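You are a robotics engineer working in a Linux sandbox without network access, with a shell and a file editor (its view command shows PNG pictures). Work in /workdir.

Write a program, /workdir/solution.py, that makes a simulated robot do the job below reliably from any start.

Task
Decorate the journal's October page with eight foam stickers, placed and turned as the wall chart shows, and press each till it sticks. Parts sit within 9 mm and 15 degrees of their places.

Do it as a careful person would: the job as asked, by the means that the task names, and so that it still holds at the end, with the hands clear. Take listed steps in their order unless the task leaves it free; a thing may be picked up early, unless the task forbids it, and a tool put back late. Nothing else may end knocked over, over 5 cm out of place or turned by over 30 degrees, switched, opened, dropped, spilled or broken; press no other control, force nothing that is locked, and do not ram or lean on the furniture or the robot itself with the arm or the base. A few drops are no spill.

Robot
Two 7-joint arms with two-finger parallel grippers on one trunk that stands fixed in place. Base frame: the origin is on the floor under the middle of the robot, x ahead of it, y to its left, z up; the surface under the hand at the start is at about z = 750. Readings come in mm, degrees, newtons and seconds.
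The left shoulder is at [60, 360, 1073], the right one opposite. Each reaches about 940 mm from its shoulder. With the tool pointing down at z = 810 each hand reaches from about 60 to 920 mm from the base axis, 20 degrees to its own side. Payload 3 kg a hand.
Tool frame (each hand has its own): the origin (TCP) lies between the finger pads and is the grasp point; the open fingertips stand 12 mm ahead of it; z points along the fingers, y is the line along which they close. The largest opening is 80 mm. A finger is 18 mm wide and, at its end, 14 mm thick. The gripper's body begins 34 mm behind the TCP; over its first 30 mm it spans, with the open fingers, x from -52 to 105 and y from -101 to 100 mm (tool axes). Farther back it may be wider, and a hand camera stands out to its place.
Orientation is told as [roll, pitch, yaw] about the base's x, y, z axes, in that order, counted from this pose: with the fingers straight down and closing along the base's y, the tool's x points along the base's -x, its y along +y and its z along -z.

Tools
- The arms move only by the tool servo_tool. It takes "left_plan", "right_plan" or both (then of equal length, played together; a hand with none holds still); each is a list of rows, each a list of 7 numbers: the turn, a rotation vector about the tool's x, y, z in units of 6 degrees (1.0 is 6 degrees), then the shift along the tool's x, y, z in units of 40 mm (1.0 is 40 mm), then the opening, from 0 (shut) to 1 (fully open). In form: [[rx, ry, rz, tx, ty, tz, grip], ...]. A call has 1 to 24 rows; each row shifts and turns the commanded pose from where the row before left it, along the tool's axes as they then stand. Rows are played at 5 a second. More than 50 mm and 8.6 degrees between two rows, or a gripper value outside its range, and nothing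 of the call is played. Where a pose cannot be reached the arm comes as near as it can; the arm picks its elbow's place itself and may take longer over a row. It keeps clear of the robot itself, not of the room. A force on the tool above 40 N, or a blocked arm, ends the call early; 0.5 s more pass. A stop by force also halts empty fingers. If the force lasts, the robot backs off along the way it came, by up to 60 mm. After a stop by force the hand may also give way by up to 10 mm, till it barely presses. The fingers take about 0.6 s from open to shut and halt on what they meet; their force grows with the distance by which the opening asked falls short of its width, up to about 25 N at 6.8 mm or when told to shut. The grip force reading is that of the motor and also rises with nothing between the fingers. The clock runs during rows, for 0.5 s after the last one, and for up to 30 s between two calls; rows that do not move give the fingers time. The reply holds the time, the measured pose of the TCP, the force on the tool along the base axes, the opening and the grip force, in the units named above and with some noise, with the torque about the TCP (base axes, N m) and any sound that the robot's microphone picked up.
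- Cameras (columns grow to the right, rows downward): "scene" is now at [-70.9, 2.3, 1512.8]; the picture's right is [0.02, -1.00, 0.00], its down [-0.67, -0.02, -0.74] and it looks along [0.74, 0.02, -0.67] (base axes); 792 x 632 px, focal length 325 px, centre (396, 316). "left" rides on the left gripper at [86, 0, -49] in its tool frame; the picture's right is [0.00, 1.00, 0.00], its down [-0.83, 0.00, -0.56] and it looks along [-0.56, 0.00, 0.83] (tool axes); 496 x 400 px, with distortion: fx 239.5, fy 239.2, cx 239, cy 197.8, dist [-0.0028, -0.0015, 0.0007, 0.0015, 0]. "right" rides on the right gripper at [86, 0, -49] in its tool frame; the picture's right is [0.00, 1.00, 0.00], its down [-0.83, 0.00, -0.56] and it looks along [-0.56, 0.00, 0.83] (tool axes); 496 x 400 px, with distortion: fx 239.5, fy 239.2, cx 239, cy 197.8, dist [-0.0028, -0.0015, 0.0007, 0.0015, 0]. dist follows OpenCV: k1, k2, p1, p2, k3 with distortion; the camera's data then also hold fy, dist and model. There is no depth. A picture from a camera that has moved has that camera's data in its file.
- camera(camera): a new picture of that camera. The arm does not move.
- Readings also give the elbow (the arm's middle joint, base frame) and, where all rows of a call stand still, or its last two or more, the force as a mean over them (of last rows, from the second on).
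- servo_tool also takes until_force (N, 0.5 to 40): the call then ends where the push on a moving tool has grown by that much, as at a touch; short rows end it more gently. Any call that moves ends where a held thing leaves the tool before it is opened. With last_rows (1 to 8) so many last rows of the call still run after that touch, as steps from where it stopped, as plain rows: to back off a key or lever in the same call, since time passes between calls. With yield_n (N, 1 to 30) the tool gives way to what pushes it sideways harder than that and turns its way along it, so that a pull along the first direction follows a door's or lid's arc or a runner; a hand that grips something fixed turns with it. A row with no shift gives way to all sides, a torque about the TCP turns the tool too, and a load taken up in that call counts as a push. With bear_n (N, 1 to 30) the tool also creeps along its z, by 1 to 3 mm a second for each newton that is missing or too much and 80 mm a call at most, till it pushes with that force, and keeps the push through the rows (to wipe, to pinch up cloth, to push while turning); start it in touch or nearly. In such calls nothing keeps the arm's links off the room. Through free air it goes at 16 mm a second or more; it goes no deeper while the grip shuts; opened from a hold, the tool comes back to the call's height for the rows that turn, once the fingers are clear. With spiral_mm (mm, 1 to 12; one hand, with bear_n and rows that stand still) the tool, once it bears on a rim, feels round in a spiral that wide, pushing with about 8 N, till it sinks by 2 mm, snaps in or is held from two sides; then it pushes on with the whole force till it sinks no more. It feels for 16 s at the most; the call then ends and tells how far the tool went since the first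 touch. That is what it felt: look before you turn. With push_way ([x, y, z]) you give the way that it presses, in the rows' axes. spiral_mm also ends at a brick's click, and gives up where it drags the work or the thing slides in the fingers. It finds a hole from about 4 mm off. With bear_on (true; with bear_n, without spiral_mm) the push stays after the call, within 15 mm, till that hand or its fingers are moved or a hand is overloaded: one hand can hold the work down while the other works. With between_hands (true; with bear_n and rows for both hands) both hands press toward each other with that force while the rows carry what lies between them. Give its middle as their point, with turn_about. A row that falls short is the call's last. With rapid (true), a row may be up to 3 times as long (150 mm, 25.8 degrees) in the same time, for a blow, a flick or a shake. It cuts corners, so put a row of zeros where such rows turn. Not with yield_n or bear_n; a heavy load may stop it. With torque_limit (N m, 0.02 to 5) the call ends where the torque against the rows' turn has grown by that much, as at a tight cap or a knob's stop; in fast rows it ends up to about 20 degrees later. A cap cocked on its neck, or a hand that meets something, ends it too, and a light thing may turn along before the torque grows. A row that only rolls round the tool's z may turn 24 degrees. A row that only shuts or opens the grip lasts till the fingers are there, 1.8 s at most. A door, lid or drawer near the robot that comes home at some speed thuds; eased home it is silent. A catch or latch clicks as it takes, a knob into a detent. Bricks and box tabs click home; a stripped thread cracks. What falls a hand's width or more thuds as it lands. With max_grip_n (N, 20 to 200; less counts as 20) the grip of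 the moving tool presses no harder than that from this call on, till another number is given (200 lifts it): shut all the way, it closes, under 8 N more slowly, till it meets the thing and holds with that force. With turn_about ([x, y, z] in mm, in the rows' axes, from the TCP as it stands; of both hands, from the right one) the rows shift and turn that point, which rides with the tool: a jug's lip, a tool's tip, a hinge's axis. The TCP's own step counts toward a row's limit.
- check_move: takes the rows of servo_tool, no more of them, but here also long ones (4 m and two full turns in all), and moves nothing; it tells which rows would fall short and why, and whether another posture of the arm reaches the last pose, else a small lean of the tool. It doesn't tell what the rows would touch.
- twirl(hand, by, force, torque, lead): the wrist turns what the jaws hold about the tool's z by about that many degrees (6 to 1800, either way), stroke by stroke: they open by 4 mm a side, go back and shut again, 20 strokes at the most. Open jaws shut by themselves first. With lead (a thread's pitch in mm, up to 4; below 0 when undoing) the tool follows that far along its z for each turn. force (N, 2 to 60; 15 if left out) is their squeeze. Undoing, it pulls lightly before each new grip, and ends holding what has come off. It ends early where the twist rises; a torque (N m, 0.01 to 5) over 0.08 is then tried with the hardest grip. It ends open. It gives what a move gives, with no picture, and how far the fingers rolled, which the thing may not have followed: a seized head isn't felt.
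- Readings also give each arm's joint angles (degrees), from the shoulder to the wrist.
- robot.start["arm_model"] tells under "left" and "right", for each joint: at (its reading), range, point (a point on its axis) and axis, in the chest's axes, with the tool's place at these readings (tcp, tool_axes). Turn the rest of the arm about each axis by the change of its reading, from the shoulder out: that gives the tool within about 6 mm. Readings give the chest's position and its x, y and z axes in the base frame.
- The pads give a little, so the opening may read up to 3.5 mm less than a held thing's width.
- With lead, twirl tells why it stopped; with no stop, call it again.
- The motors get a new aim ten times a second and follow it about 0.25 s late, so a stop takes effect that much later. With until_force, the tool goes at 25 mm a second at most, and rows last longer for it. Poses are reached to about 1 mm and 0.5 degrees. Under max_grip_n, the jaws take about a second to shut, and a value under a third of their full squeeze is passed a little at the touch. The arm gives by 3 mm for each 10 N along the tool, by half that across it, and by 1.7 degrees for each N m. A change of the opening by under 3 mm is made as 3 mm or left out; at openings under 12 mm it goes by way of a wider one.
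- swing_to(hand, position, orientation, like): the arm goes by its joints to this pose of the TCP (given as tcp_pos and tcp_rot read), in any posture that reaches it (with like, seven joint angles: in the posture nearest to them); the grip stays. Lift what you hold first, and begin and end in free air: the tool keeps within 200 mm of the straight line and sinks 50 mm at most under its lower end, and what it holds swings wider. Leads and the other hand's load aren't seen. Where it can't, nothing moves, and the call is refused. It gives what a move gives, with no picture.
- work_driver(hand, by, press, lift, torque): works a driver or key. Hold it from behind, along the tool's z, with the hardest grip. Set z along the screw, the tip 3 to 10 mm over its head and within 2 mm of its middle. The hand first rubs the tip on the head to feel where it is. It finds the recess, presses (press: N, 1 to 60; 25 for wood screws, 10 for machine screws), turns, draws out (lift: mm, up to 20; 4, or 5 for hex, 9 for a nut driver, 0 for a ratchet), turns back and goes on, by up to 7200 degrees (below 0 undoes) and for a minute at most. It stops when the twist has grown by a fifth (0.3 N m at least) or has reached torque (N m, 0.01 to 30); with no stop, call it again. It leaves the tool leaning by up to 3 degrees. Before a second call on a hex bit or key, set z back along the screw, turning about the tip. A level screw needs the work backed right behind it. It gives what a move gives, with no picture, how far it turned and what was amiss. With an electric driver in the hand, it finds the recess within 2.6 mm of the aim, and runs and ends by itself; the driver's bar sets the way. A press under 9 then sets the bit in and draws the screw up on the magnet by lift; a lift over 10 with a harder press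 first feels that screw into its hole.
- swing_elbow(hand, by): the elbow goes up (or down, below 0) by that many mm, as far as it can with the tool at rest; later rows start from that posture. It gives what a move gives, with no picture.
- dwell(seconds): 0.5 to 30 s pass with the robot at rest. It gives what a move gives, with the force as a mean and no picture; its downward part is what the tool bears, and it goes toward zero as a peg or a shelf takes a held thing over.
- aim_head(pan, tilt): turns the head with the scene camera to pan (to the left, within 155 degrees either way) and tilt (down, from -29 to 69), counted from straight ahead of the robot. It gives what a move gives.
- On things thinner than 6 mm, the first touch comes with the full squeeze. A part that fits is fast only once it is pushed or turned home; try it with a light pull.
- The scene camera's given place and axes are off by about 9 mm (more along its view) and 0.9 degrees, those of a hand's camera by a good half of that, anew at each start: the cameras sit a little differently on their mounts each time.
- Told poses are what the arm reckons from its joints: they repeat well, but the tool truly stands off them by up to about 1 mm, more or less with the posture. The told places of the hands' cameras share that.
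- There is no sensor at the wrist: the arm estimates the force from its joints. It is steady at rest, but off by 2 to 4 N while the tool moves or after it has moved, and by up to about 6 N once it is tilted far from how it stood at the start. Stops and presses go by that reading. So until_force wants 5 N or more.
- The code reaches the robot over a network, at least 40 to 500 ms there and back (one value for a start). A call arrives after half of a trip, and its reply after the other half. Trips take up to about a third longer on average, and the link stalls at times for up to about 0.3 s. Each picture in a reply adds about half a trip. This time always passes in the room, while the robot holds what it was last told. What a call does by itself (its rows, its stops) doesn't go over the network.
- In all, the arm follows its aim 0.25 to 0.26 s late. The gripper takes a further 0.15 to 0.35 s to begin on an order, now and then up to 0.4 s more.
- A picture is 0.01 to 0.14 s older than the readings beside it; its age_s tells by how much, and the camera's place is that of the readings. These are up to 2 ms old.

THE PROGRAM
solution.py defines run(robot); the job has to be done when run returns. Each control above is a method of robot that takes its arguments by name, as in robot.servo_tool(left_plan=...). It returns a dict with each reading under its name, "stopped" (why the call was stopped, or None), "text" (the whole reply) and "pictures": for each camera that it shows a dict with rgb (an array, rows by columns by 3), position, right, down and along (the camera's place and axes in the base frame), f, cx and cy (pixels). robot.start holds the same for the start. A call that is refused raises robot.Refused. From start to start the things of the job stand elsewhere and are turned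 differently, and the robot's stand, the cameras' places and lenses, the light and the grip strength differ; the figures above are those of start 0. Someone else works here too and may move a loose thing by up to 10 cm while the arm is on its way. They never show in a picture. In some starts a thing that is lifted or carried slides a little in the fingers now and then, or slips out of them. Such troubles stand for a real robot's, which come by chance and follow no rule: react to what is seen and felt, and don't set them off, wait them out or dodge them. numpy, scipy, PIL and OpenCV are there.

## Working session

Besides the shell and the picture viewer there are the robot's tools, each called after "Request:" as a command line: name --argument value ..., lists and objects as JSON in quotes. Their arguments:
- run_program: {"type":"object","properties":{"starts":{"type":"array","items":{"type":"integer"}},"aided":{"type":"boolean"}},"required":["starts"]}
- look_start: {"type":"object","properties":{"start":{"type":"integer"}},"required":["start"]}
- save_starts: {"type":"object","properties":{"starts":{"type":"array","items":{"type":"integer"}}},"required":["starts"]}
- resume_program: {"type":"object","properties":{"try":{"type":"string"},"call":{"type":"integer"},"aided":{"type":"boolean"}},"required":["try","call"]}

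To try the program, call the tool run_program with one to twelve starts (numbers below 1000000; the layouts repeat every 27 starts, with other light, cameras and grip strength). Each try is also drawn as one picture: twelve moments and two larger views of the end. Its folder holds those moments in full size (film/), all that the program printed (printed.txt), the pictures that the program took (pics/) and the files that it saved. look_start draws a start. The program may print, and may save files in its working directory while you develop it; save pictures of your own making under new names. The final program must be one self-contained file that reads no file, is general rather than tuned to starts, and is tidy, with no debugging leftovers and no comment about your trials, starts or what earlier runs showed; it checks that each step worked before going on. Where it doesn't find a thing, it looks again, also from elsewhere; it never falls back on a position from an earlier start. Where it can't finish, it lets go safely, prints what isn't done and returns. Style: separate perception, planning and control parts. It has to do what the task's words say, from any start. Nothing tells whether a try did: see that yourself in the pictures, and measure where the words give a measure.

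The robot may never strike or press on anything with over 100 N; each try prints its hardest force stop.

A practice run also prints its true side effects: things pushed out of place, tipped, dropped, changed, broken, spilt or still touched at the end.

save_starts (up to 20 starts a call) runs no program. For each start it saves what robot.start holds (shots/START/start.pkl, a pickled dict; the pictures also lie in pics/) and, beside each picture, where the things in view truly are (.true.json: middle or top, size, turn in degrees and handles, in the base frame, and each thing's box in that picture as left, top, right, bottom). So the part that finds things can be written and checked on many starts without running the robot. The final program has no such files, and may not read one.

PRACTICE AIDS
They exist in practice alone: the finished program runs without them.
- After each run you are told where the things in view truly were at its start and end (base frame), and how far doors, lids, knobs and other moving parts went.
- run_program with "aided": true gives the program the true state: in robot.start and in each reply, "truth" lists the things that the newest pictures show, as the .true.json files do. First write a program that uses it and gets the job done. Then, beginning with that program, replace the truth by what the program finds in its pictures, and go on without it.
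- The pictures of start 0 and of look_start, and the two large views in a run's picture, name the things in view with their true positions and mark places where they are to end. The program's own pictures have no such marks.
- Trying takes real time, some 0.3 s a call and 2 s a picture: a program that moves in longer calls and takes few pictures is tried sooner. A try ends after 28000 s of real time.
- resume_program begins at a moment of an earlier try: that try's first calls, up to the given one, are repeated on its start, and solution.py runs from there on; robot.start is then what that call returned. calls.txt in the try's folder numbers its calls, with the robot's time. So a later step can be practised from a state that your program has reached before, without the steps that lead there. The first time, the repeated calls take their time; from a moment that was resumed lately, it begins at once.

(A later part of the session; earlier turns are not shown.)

View /workdir/view/a.png

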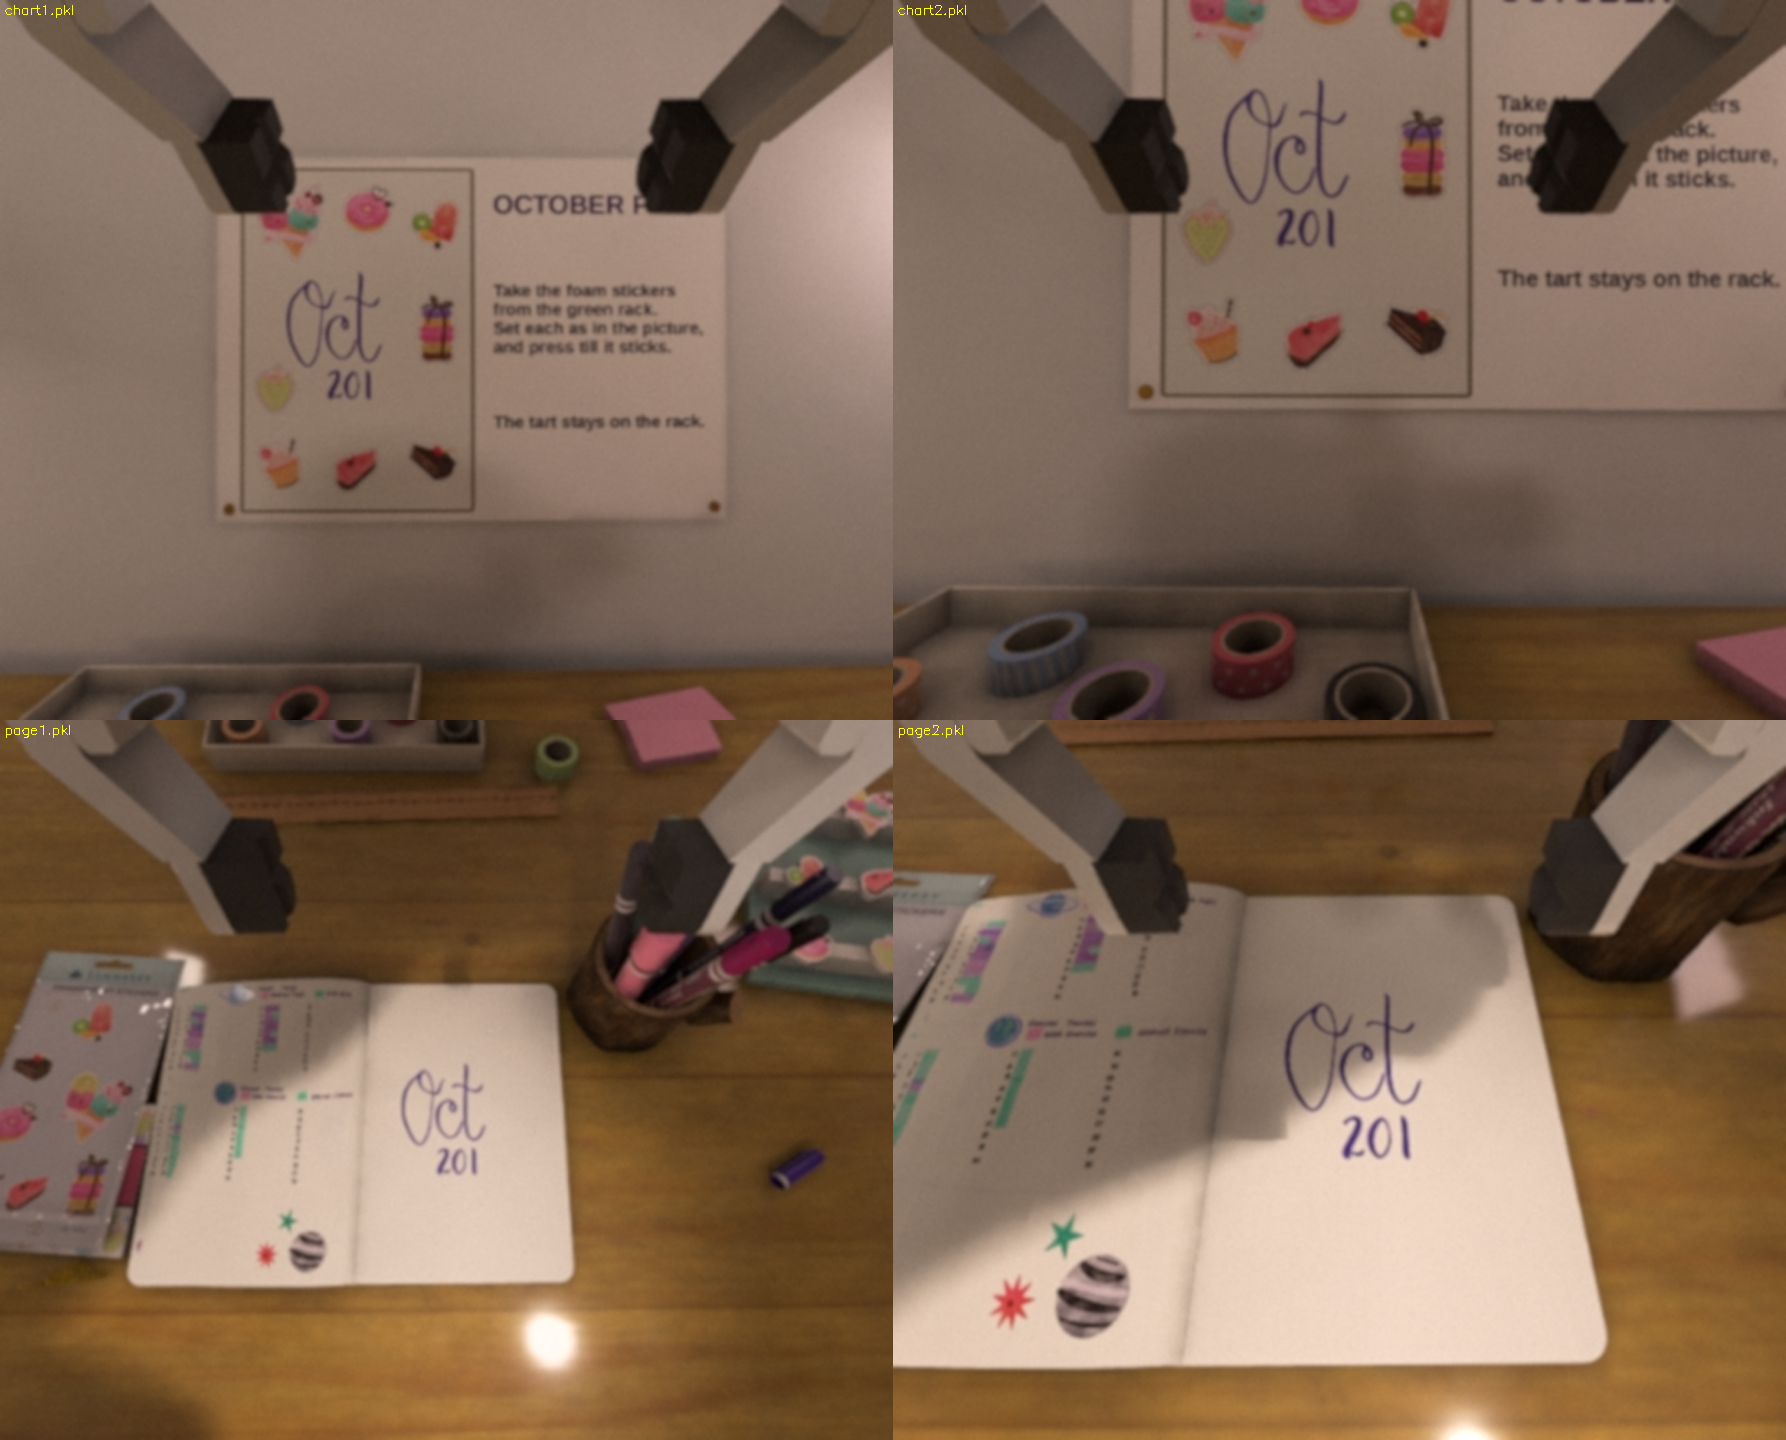

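View /workdir/view/b.png

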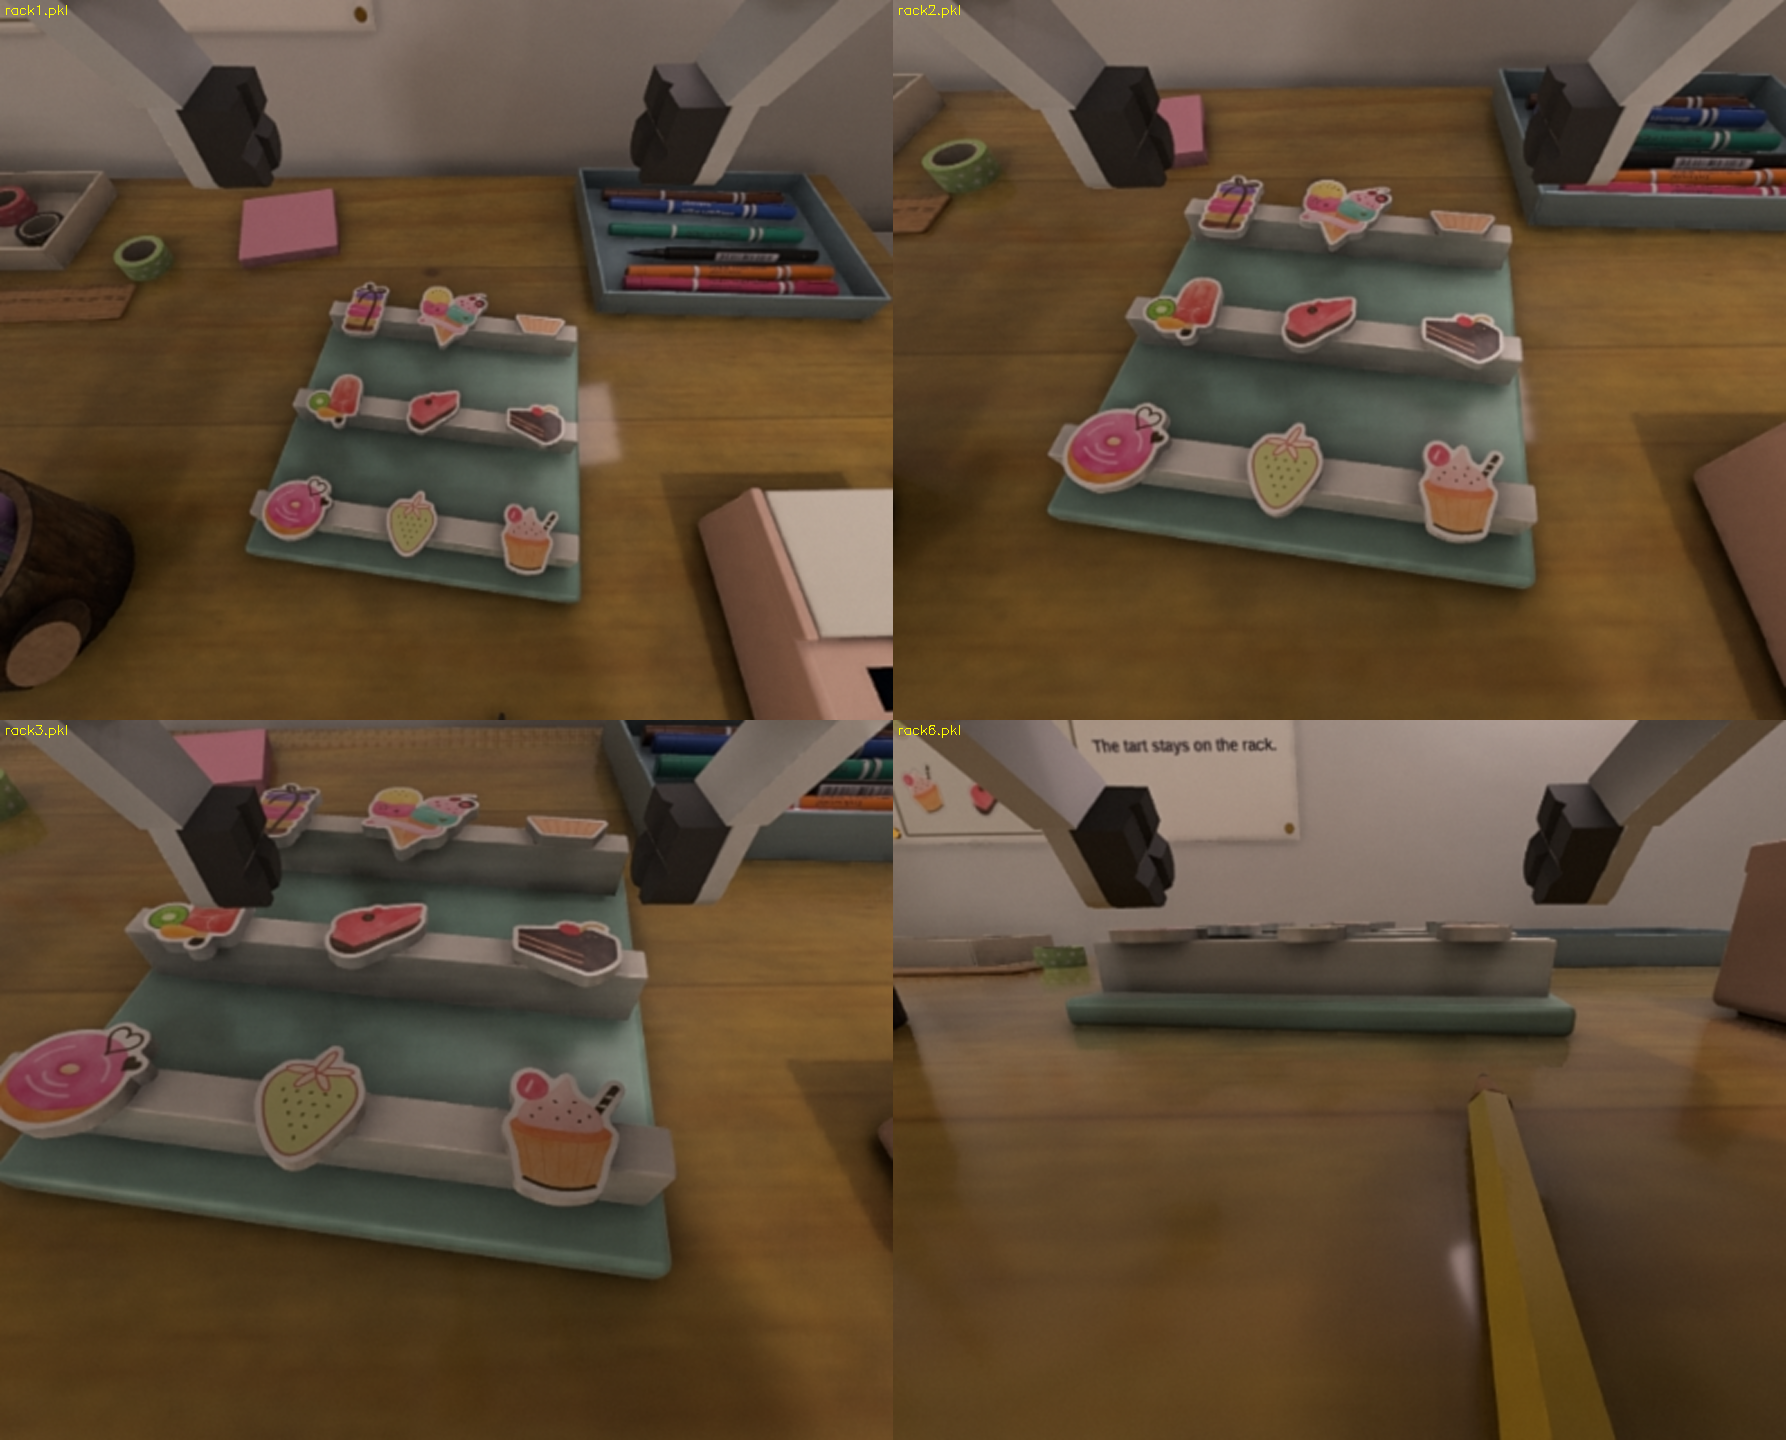

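View /workdir/view/c.png

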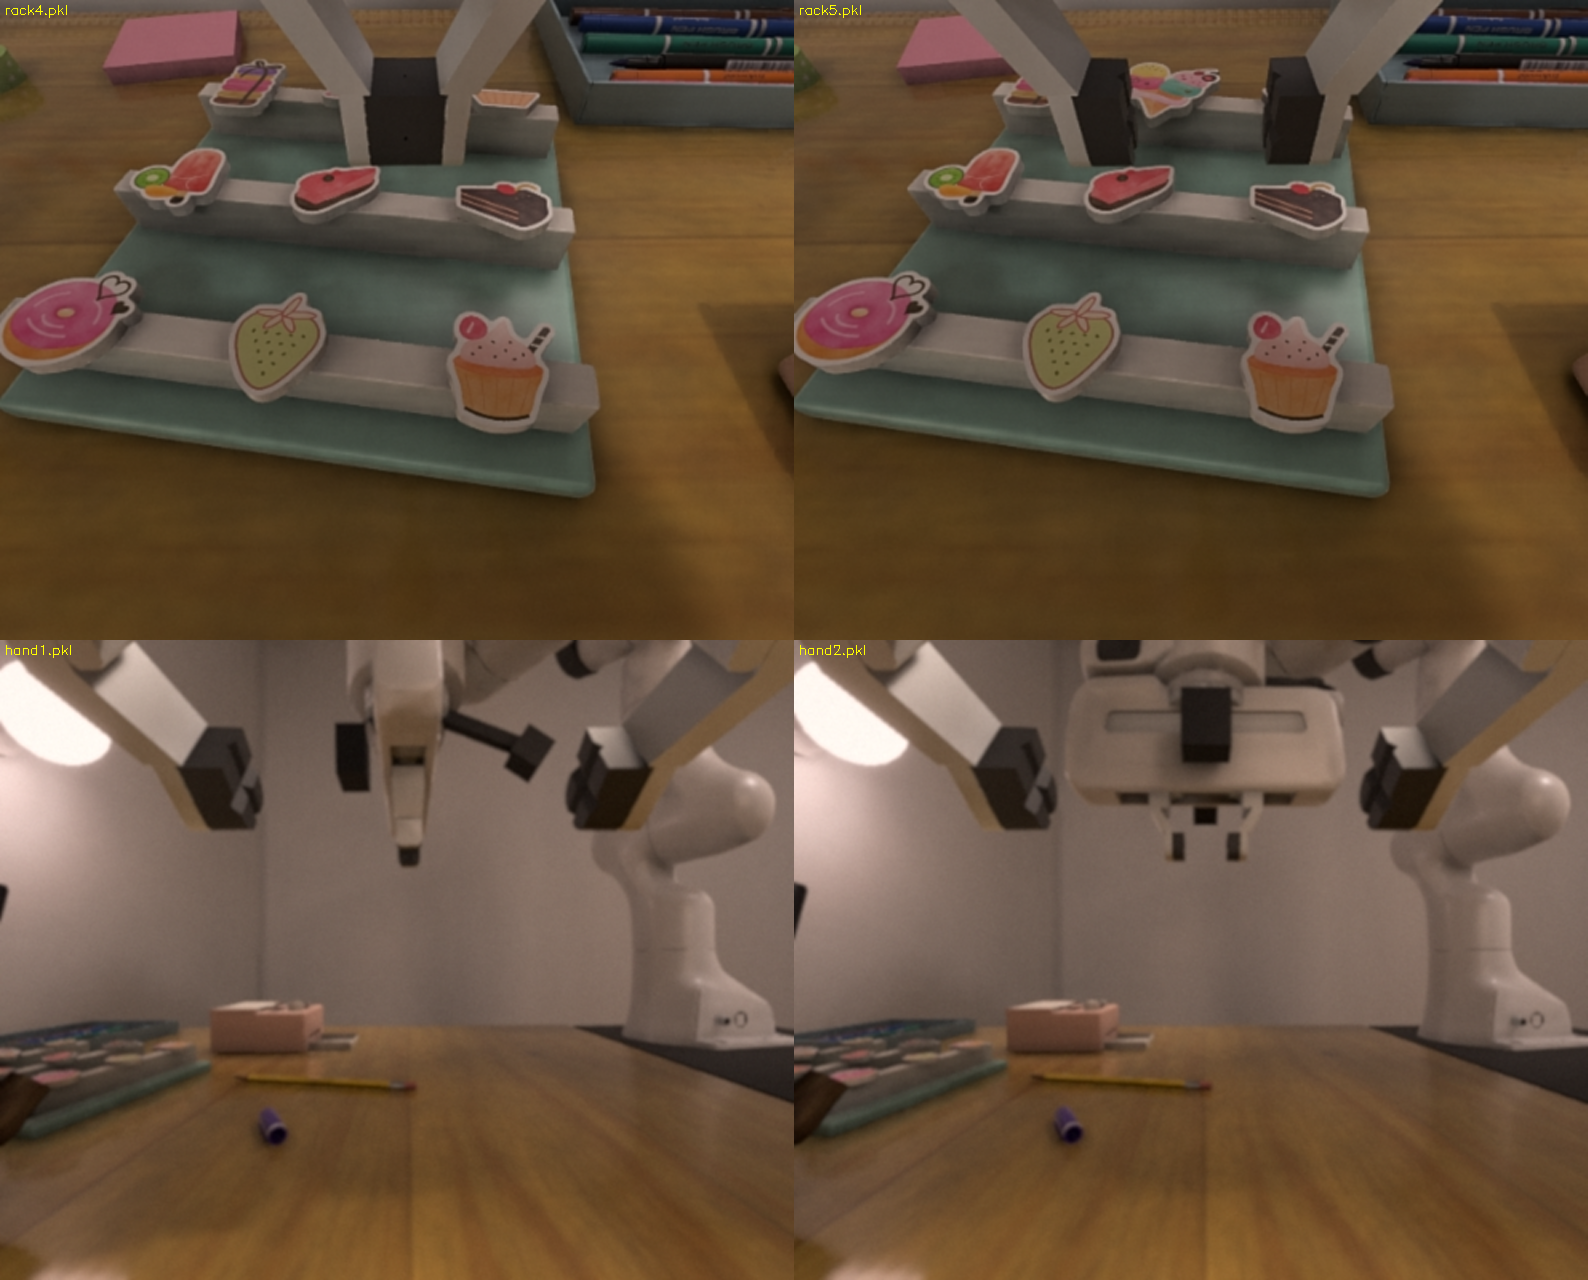

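```bash
cd /workdir && python3 - <<'EOF'
import pickle, glob
seen={}
for f in sorted(glob.glob('runs/005_start0/*.pkl')):
    p=pickle.load(open(f,'rb'))
    for t in p['truth'] or []:
        seen.setdefault(t['name'],t)
for k,t in seen.items():
    if 'foam' in k or 'print' in k: continue
    print({a:b for a,b in t.items() if a!='box'})
EOF
cat > dev/geo.py <<'EOF'
import numpy as np, cv2, pickle
def load(f): return pickle.load(open(f,'rb'))
def proj(p, P):
    P=np.asarray(P,float); d=P-p['position']
    z=d@p['along']; x=d@p['right']/z; y=d@p['down']/z
    if 'dist' in p:
        k1,k2,p1,p2,k3=p['dist']; r=x*x+y*y; g=1+k1*r+k2*r*r+k3*r**3
        x,y=x*g+2*p1*x*y+p2*(r+2*x*x), y*g+p1*(r+2*y*y)+2*p2*x*y
    return np.stack([p['cx']+p['f']*x, p['cy']+p.get('fy',p['f'])*y],-1)
def ray(p,uv):
    uv=np.asarray(uv,float).reshape(-1,1,2)
    K=np.array([[p['f'],0,p['cx']],[0,p.get('fy',p['f']),p['cy']],[0,0,1]])
    n=cv2.undistortPoints(uv,K,np.array(p.get('dist',np.zeros(5)),float)).reshape(-1,2)
    return n[:,:1]*p['right']+n[:,1:]*p['down']+p['along']
def ortho(p,o,u,v,w,h,s):
    a,b=np.meshgrid(np.arange(int(w*s))/s,np.arange(int(h*s))/s)
    P=np.array(o)+a[...,None]*np.array(u)+b[...,None]*np.array(v)
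    m=proj(p,P).astype(np.float32)
    return cv2.remap(p['rgb'],m[...,0],m[...,1],cv2.INTER_CUBIC)[...,::-1].copy()
EOF
python3 - <<'EOF'
import sys; sys.path.insert(0,'/workdir/dev')
from geo import *
R='/workdir/runs/005_start0/'
a=ortho(load(R+'chart1.pkl'),[1045,350,1190],[0,-1,0],[0,0,-1],240,330,3)
b=ortho(load(R+'page2.pkl'),[730,320,757],[0,-1,0],[-1,0,0],180,247.5,4)
c=ortho(load(R+'rack2.pkl'),[900,20,782],[0,-1,0],[-1,0,0],200,247.5,4)
cv2.imwrite('/workdir/view/a.png',np.hstack([a,b,c]))
EOF
```

```text
{'name': 'grey fineliner cap', 'centre': [704.0, 147.0, 879.0], 'size': [13.0, 11.0, 32.0], 'yaw': 170.0, 'tilt': 10, 'foot_top_z': [863.0, 896.0]}
{'name': 'mint highlighter cap', 'centre': [728.0, 125.0, 866.0], 'size': [19.0, 17.0, 32.0], 'yaw': 119.0, 'tilt': 9, 'foot_top_z': [849.0, 883.0]}
{'name': 'lilac highlighter cap', 'centre': [724.0, 85.0, 866.0], 'size': [19.0, 17.0, 32.0], 'yaw': 78.0, 'tilt': 10, 'foot_top_z': [848.0, 884.0]}
{'name': 'pink highlighter cap', 'centre': [675.0, 135.0, 866.0], 'size': [19.0, 17.0, 32.0], 'yaw': 77.0, 'tilt': 10, 'foot_top_z': [848.0, 884.0]}
{'name': 'blue fineliner cap', 'centre': [693.0, 68.0, 879.0], 'size': [13.0, 11.0, 32.0], 'yaw': 82.0, 'tilt': 10, 'foot_top_z': [863.0, 896.0]}
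{'name': 'magenta gel pen cap', 'centre': [658.0, 103.0, 885.0], 'size': [14.0, 12.0, 32.0], 'yaw': 67.0, 'tilt': 9, 'foot_top_z': [868.0, 903.0]}
{'name': 'washi tape roll', 'centre': [958.0, 234.0, 760.0], 'size': [35.0, 35.0, 15.0], 'yaw': 70.0, 'tilt': 0, 'foot_top_z': [752.0, 767.0]}
{'name': 'ruler', 'centre': [885.0, 300.0, 751.0], 'size': [312.0, 34.0, 3.0], 'yaw': -88.0, 'tilt': 0, 'foot_top_z': [750.0, 753.0]}
{'name': 'october page', 'centre': [605.0, 229.0, 757.0], 'handles': [[530.0, 160.0, 757.0]], 'moves': 'turns', 'axis': [-1.0, 0.0, 0.0], 'pivot': [605.0, 300.0, 757.0], 'now': -0.0, 'shut_open': [0.0, 178.0]}
{'name': 'bullet journal', 'centre': [605.0, 230.0, 753.0], 'size': [140.0, 210.0, 6.0], 'yaw': -90.0, 'tilt': 0, 'foot_top_z': [750.0, 756.0]}
{'name': 'black fineliner cap', 'centre': [669.0, 79.0, 879.0], 'size': [13.0, 11.0, 32.0], 'yaw': 64.0, 'tilt': 10, 'foot_top_z': [862.0, 896.0]}
{'name': 'magenta gel pen', 'centre': [668.0, 104.0, 827.0], 'size': [11.0, 11.0, 138.0], 'yaw': 67.0, 'tilt': 9, 'foot_top_z': [758.0, 896.0]}
{'name': 'pencil', 'centre': [560.0, -100.0, 754.0], 'size': [172.0, 8.0, 8.0], 'yaw': -12.0, 'tilt': 0, 'foot_top_z': [750.0, 758.0]}
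{'name': 'striped planet sticker', 'centre': [521.0, 329.0, 766.0], 'size': [24.0, 25.0, 0.0], 'yaw': -90.0, 'tilt': 3, 'foot_top_z': [766.0, 767.0]}
{'name': 'purple pen cap', 'centre': [571.0, 0.0, 755.0], 'size': [13.0, 12.0, 37.0], 'yaw': 29.0, 'tilt': 90, 'foot_top_z': [746.0, 764.0]}
{'name': 'grey fineliner', 'centre': [703.0, 138.0, 824.0], 'size': [10.0, 10.0, 132.0], 'yaw': 170.0, 'tilt': 10, 'foot_top_z': [758.0, 890.0]}
{'name': 'tracker page', 'centre': [606.0, 305.0, 761.0], 'moves': 'turns', 'axis': [1.0, 0.0, 0.0], 'pivot': [605.0, 300.0, 757.0], 'now': -0.3, 'shut_open': [0.0, 124.0]}
{'name': 'tracker page fold', 'centre': [606.0, 317.0, 764.0], 'moves': 'turns', 'axis': [1.0, 0.0, 0.0], 'pivot': [605.0, 308.0, 763.0], 'now': 0.0, 'shut_open': [0.0, 60.0]}
{'name': 'pink highlighter', 'centre': [680.0, 128.0, 818.0], 'size': [16.0, 16.0, 118.0], 'yaw': 77.0, 'tilt': 10, 'foot_top_z': [757.0, 878.0]}
{'name': 'sticker rack', 'centre': [785.0, -87.0, 764.0], 'size': [170.0, 170.0, 28.0], 'yaw': -99.0, 'tilt': 0, 'foot_top_z': [750.0, 778.0]}
{'name': 'blue fineliner', 'centre': [694.0, 77.0, 824.0], 'size': [10.0, 10.0, 132.0], 'yaw': 82.0, 'tilt': 10, 'foot_top_z': [758.0, 890.0]}
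{'name': 'lilac highlighter', 'centre': [718.0, 89.0, 818.0], 'size': [16.0, 16.0, 118.0], 'yaw': 78.0, 'tilt': 10, 'foot_top_z': [757.0, 878.0]}
{'name': 'black fineliner', 'centre': [676.0, 85.0, 824.0], 'size': [10.0, 10.0, 132.0], 'yaw': 64.0, 'tilt': 10, 'foot_top_z': [758.0, 890.0]}
{'name': 'coral sunburst sticker', 'centre': [519.0, 355.0, 766.0], 'size': [15.0, 16.0, 0.0], 'yaw': -90.0, 'tilt': 4, 'foot_top_z': [765.0, 766.0]}
{'name': 'slim teal star sticker', 'centre': [540.0, 342.0, 766.0], 'size': [13.0, 15.0, 0.0], 'yaw': -90.0, 'tilt': 2, 'foot_top_z': [766.0, 767.0]}
```

View /workdir/view/a.png

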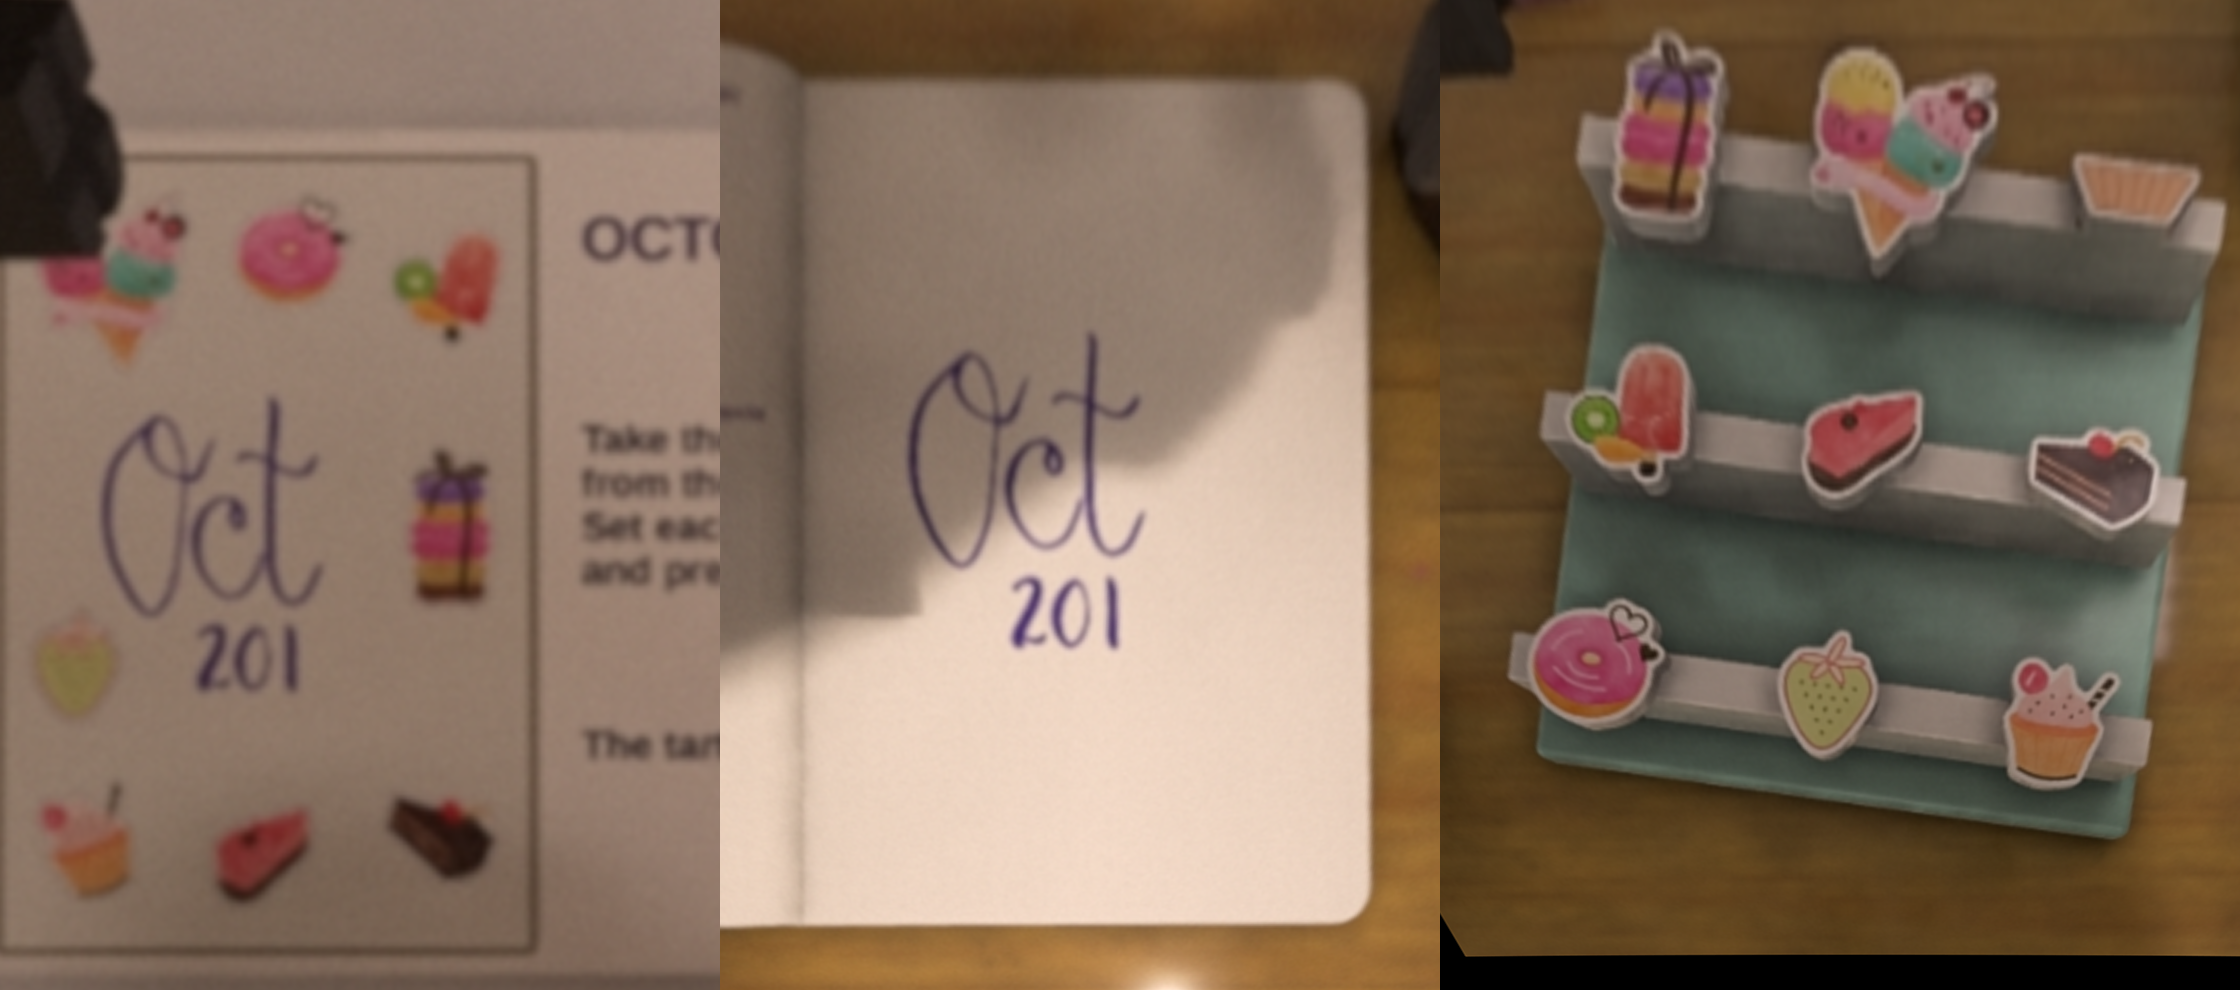

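```bash
cd /workdir && cat > dev/base.py <<'EOF'
import numpy as np, time, pickle
from scipy.spatial.transform import Rotation as Rot
R0 = np.diag([-1.0, 1.0, -1.0])
def rpy(r, p, y):
    return Rot.from_euler('xyz', [r, p, y], degrees=True).as_matrix() @ R0
def to_rpy(R):
    return Rot.from_matrix(R @ R0).as_euler('xyz', degrees=True)
class X:
    def __init__(s, robot):
        s.r = robot; s.last = robot.start
        s.grip = {h: min(1.0, robot.start[h + '_grip_width'] / 80) for h in ('left', 'right')}
        s.cmd = {h: s.pose(h) for h in ('left', 'right')}
        s.truth = {}
        s.note(robot.start)
    def note(s, r):
        for t in r.get('truth') or []: s.truth[t['name']] = t
    def pose(s, h):
        return np.array(s.last[h + '_tcp_pos']), rpy(*s.last[h + '_tcp_rot'])
    def rows(s, h, p1, R1, grip=None, step=40, astep=7.5):
        p0, Ra = s.cmd[h]
        w = Rot.from_matrix(Ra.T @ R1).as_rotvec()
        n = max(1, int(np.ceil(max(np.linalg.norm(np.array(p1) - p0) / step, np.degrees(np.linalg.norm(w)) / astep))))
        g = s.grip[h] if grip is None else grip
        out = []; R = Ra
        for i in range(n):
            t = R.T @ ((np.array(p1) - p0) / n)
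            out.append([*(np.degrees(w) / n / 6), *(t / 40), g])
            R = R @ Rot.from_rotvec(w / n).as_matrix()
        return [[float(v) for v in r] for r in out]
    def move(s, h, p1, R1=None, grip=None, step=40, astep=7.5, hold=0, **kw):
        R1 = s.cmd[h][1] if R1 is None else R1
        rows = s.rows(h, p1, R1, grip, step, astep)
        if grip is not None: s.grip[h] = grip
        rows += [[0.] * 6 + [s.grip[h]]] * hold
        s.cmd[h] = (np.array(p1, float), R1)
        for i in range(0, len(rows), 24):
            s.last = s.r.servo_tool(**{h + '_plan': rows[i:i + 24]}, **kw); s.note(s.last)
            s.show(h, p1, to_rpy(R1), str(kw))
            if s.last['stopped']:
                s.cmd[h] = s.pose(h); break
        return s.last
    def rel(s, h, d, **kw): return s.move(h, s.cmd[h][0] + d, **kw)
    def show(s, h, *a):
        L = s.last
        print(h[0], *[np.round(v, 1) if not isinstance(v, str) else v for v in a], '->', L['t'], L[h + '_tcp_pos'], L[h + '_tcp_rot'], 'F', L[h + '_wrist_force'], 'w', L[h + '_grip_width'], L[h + '_grasp_force'], L['stopped'] or '', {k: v for k, v in L.items() if k not in s.r.start and 'joints allow' not in k} or '')
    def snap(s, c, name, *watch):
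        r = s.r.camera(camera=c); s.note(r)
        p = dict(r['pictures'][c]); p['truth'] = r.get('truth'); p['last'] = {k: v for k, v in s.last.items() if k != 'pictures'}
        pickle.dump(p, open(name + '.pkl', 'wb'))
        for w in watch: print('   ', name, [{k: v for k, v in t.items() if k not in ('box', 'size')} for t in r.get('truth') or [] if w in t['name'] and 'foam' in t['name']])
        return p
    def st(s, n): return s.truth['foam ' + n + ' sticker']
EOF
cat > dev/e2.py <<'EOF'
def run(robot):
    x = X(robot); h = 'right'
    x.move('left', [500, 450, 1000], rpy(0, 0, 0))
    for name, tgt, F in [('strawberry', (525, 232), 6), ('cupcake', (530, 184), 12), ('cheesecake', (575, 190), 20)]:
        t = x.st(name); c = np.array(t['centre']); yaw = t['yaw'] + 90
        x.move(h, [c[0] - 60, c[1], 830], rpy(0, 0, yaw), grip=0.52)
        x.move(h, [c[0], c[1], 800], hold=2); x.snap(h, name + '_pre', name)
        x.move(h, [c[0], c[1], 784], step=2, until_force=5)
        x.last = robot.dwell(seconds=0.5); x.show(h, 'dwell')
        x.move(h, [c[0], c[1], 791], hold=2)
        x.move(h, [c[0], c[1], 791], grip=0, hold=2); x.snap(h, name + '_grip', name)
        x.move(h, [c[0], c[1], 810], step=10); x.snap(h, name + '_lift', name)
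        x.move(h, [520, c[1], 810], rpy(0, 0, 0))
        x.move(h, [520, tgt[1], 810])
        x.move(h, [tgt[0], tgt[1], 776], hold=2); x.snap(h, name + '_over', name)
        x.move(h, [tgt[0], tgt[1], 762], step=1.5, until_force=5)
        x.last = robot.dwell(seconds=0.5); x.show(h, 'dwell')
        z = x.pose(h)[0][2]
        x.move(h, [tgt[0], tgt[1], 769.5], hold=2)
        x.rel(h, [0, 0, 0], grip=0.5, hold=2)
        x.rel(h, [0, 0, 15], step=10); x.snap(h, name + '_down', name)
        x.rel(h, [0, 0, 0], grip=0, hold=1)
        x.move(h, [tgt[0], tgt[1], 774], step=5)
        x.move(h, [tgt[0], tgt[1], 774], hold=8, bear_n=F)
        print(x.last['text'][:300].replace('\n', ' | ') if name == 'strawberry' else '')
        x.cmd[h] = x.pose(h)
        x.move(h, [tgt[0], tgt[1], 785], step=10, grip=0)
        x.rel(h, [0, 0, 0], grip=0.5, hold=1); x.snap(h, name + '_pressed', name)
        x.move(h, [tgt[0], tgt[1], 770], step=5, hold=1)
        x.rel(h, [0, 0, 0], grip=0, hold=2)
        x.rel(h, [0, 0, 8], step=1, until_force=6); x.snap(h, name + '_pulled', name)
        x.move(h, [tgt[0], tgt[1], 770], step=2, hold=1)
        x.rel(h, [0, 0, 0], grip=0.5, hold=2)
        x.move(h, [tgt[0], tgt[1], 820], step=20); x.snap(h, name + '_end', name)
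        x.move(h, [520, tgt[1], 830]); x.move(h, [520, -100, 830])
EOF
cat dev/base.py dev/e2.py > solution.py
```

```text
(no output)
```

Request:
run_program --starts '[0]' --aided true

```text
start 0: the program ran to its end; ended at 128 s after 109 calls; force stops 1, the hardest at 60 N; side effects: none; picture: runs/006_start0/film.png
truly, at the start (base frame, mm): foam ice cream sticker middle [848.0, -97.0, 780.0], turned -99.0 degrees; foam donut sticker middle [730.0, -22.0, 780.0], turned -99.0 degrees; foam ice lolly sticker middle [789.0, -31.0, 780.0], turned -99.0 degrees; foam macaron sticker middle [856.0, -41.0, 780.0], turned -99.0 degrees; foam cupcake sticker middle [713.0, -133.0, 780.0], turned -99.0 degrees; foam cheesecake sticker middle [781.0, -86.0, 780.0], turned -99.0 degrees; foam chocolate cake sticker middle [772.0, -142.0, 780.0], turned -99.0 degrees; foam strawberry sticker middle [721.0, -78.0, 780.0], turned -99.0 degrees; thermal printer design dial middle [629.0, -252.0, 807.0], turned to -0.0 degrees (shut -45.0, open 45.0); print key middle [627.0, -280.0, 802.0], slid to -0.0 (shut 0.0, open 2.0); thermal printer power switch middle [625.0, -299.0, 805.0], slid to 0.0 (shut 0.0, open 10.0); thermal printer lid middle [699.0, -280.0, 805.0], turned to -0.0 degrees (shut 0.0, open 105.0); thermal printer middle [642.0, -280.0, 778.0], turned -90.0 degrees; magenta gel pen cap middle [658.0, 103.0, 885.0], turned 67.0 degrees; pink highlighter cap middle [675.0, 135.0, 866.0], turned 77.0 degrees; grey fineliner cap middle [704.0, 147.0, 879.0], turned 170.0 degrees
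truly, at the end (base frame, mm): foam ice cream sticker middle [848.0, -97.0, 780.0], turned -98.0 degrees; foam donut sticker middle [729.0, -23.0, 780.0], turned -98.0 degrees; foam ice lolly sticker middle [789.0, -32.0, 780.0], turned -98.0 degrees; foam macaron sticker middle [856.0, -42.0, 780.0], turned -98.0 degrees; foam cupcake sticker middle [542.0, 183.0, 759.0], turned -91.0 degrees; foam cheesecake sticker middle [575.0, 189.0, 759.0], turned -90.0 degrees; foam chocolate cake sticker middle [772.0, -143.0, 780.0], turned -98.0 degrees; foam strawberry sticker middle [526.0, 232.0, 759.0], turned -89.0 degrees; pencil middle [560.0, -100.0, 754.0], turned -12.0 degrees; purple pen cap middle [571.0, 0.0, 755.0], turned 29.0 degrees; thermal printer design dial middle [629.0, -252.0, 807.0], turned to -0.0 degrees (shut -45.0, open 45.0); print key middle [627.0, -280.0, 802.0], slid to -0.0 (shut 0.0, open 2.0); thermal printer middle [642.0, -280.0, 778.0], turned -90.0 degrees; black fineliner cap middle [669.0, 79.0, 879.0], turned 64.0 degrees; black fineliner middle [676.0, 85.0, 824.0], turned 64.0 degrees; blue fineliner cap middle [693.0, 68.0, 879.0], turned 82.0 degrees
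truly, parts that move: thermal printer design dial turns from -45 (shut) to 45 (open) degrees: -0 at the start, -0 to -0 on the way, -0 at the end; print key slides from 0 (shut) to 2 (open) mm: -0 at the start, -0 to -0 on the way, -0 at the end; thermal printer power switch slides from 0 (shut) to 10 (open) mm: 0 at the start, 0 to 0 on the way, 0 at the end; thermal printer lid turns from 0 (shut) to 105 (open) degrees: -0 at the start, -0 to -0 on the way, -0 at the end; sticker pack end flap turns from 0 (shut) to 178 (open) degrees: -0 at the start, -0 to -0 on the way, -0 at the end; sticker sheet fold turns from 0 (shut) to 70 (open) degrees: -0 at the start, -0 to -0 on the way, -0 at the end; october page turns from 0 (shut) to 178 (open) degrees: -0 at the start, -0 to -0 on the way, -0 at the end; tracker page turns from 0 (shut) to 124 (open) degrees: -0.3 at the start, -1.2 to -0.3 on the way, -1.2 at the end
he hardest at 60 N', 'stopped in row 5 (right hand)': 'the force on the tool passed its limit at 60 N (the readings are from after the stop); the commanded pose is now the measured one'}

r [575 190 785] [ 0.3 -0.1 -0.3] {} -> 114.2 [575.2, 189.6, 783.0] [0.3, 0.0, -0.3] F [0.1, 0.1, -0.7] w 0.0 0.1  {'stops so far': '1, the hardest at 60 N'}
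r [575. 190. 785.] [ 0.3 -0.1 -0.3] {} -> 115.6 [575.2, 189.8, 783.4] [0.4, -0.1, -0.3] F [0.1, 0.1, -0.3] w 40.1 0.0  {'left_mean force': [-1.2, 1.28, 0.14], 'right_mean force': [-0.04, 0.16, -0.42], 'stops so far': '1, the hardest at 60 N'}
    cheesecake_pressed [{'name': 'foam cheesecake sticker', 'centre': [576.0, 191.0, 759.0], 'yaw': -90.0, 'tilt': 0, 'foot_top_z': [757.0, 761.0]}]
r [575 190 770] [ 0.3 -0.1 -0.3] {} -> 117.1 [575.3, 190.0, 769.2] [0.3, -0.1, -0.3] F [-1.2, -0.9, 5.1] w 40.1 0.2  {'stops so far': '1, the hardest at 60 N'}
r [575. 190. 770.] [ 0.3 -0.1 -0.3] {} -> 118.7 [575.4, 189.8, 769.2] [0.2, -0.1, -0.4] F [-0.1, -0.3, 5.7] w 18.8 25.2  {'left_mean force': [-1.2, 1.28, 0.14], 'right_mean force': [-0.3, -0.41, 5.48], 'stops so far': '1, the hardest at 60 N'}
r [575. 190. 778.] [ 0.3 -0.1 -0.3] {'until_force': 6} -> 120.8 [575.0, 190.2, 776.5] [0.3, -0.1, -0.3] F [-0.9, -0.1, 0.1] w 18.8 24.5  {'stops so far': '1, the hardest at 60 N'}
    cheesecake_pulled [{'name': 'foam cheesecake sticker', 'centre': [575.0, 190.0, 766.0], 'yaw': -90.0, 'tilt': 0, 'foot_top_z': [764.0, 768.0]}]
r [575 190 770] [ 0.3 -0.1 -0.3] {} -> 122.5 [575.3, 190.4, 769.0] [0.3, -0.1, -0.3] F [-0.6, 0.3, 3.0] w 18.8 25.3  {'stops so far': '1, the hardest at 60 N'}
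r [575. 190. 770.] [ 0.3 -0.1 -0.3] {} -> 124.0 [575.2, 189.9, 769.0] [0.2, -0.1, -0.4] F [-1.5, 1.9, 3.6] w 39.5 0.1  {'left_mean force': [-1.22, 1.28, 0.13], 'right_mean force': [-1.12, 1.76, 3.53], 'stops so far': '1, the hardest at 60 N'}
r [575 190 820] [ 0.3 -0.1 -0.3] {} -> 125.2 [574.9, 190.1, 818.4] [0.3, -0.1, -0.3] F [-1.5, -0.8, -0.6] w 39.9 0.1  {'stops so far': '1, the hardest at 60 N'}
    cheesecake_end [{'name': 'foam cheesecake sticker', 'centre': [575.0, 189.0, 759.0], 'yaw': -90.0, 'tilt': 0, 'foot_top_z': [757.0, 761.0]}]
r [520 190 830] [ 0.3 -0.1 -0.3] {} -> 126.3 [519.8, 189.9, 828.1] [0.3, -0.2, -0.4] F [1.1, -0.9, 0.8] w 39.9 0.0  {'stops so far': '1, the hardest at 60 N'}
r [ 520 -100  830] [ 0.3 -0.1 -0.3] {} -> 128.4 [519.6, -99.4, 828.1] [0.5, -0.2, -0.3] F [-0.8, -0.1, 0.2] w 39.9 0.1  {'stops so far': '1, the hardest at 60 N'}
```

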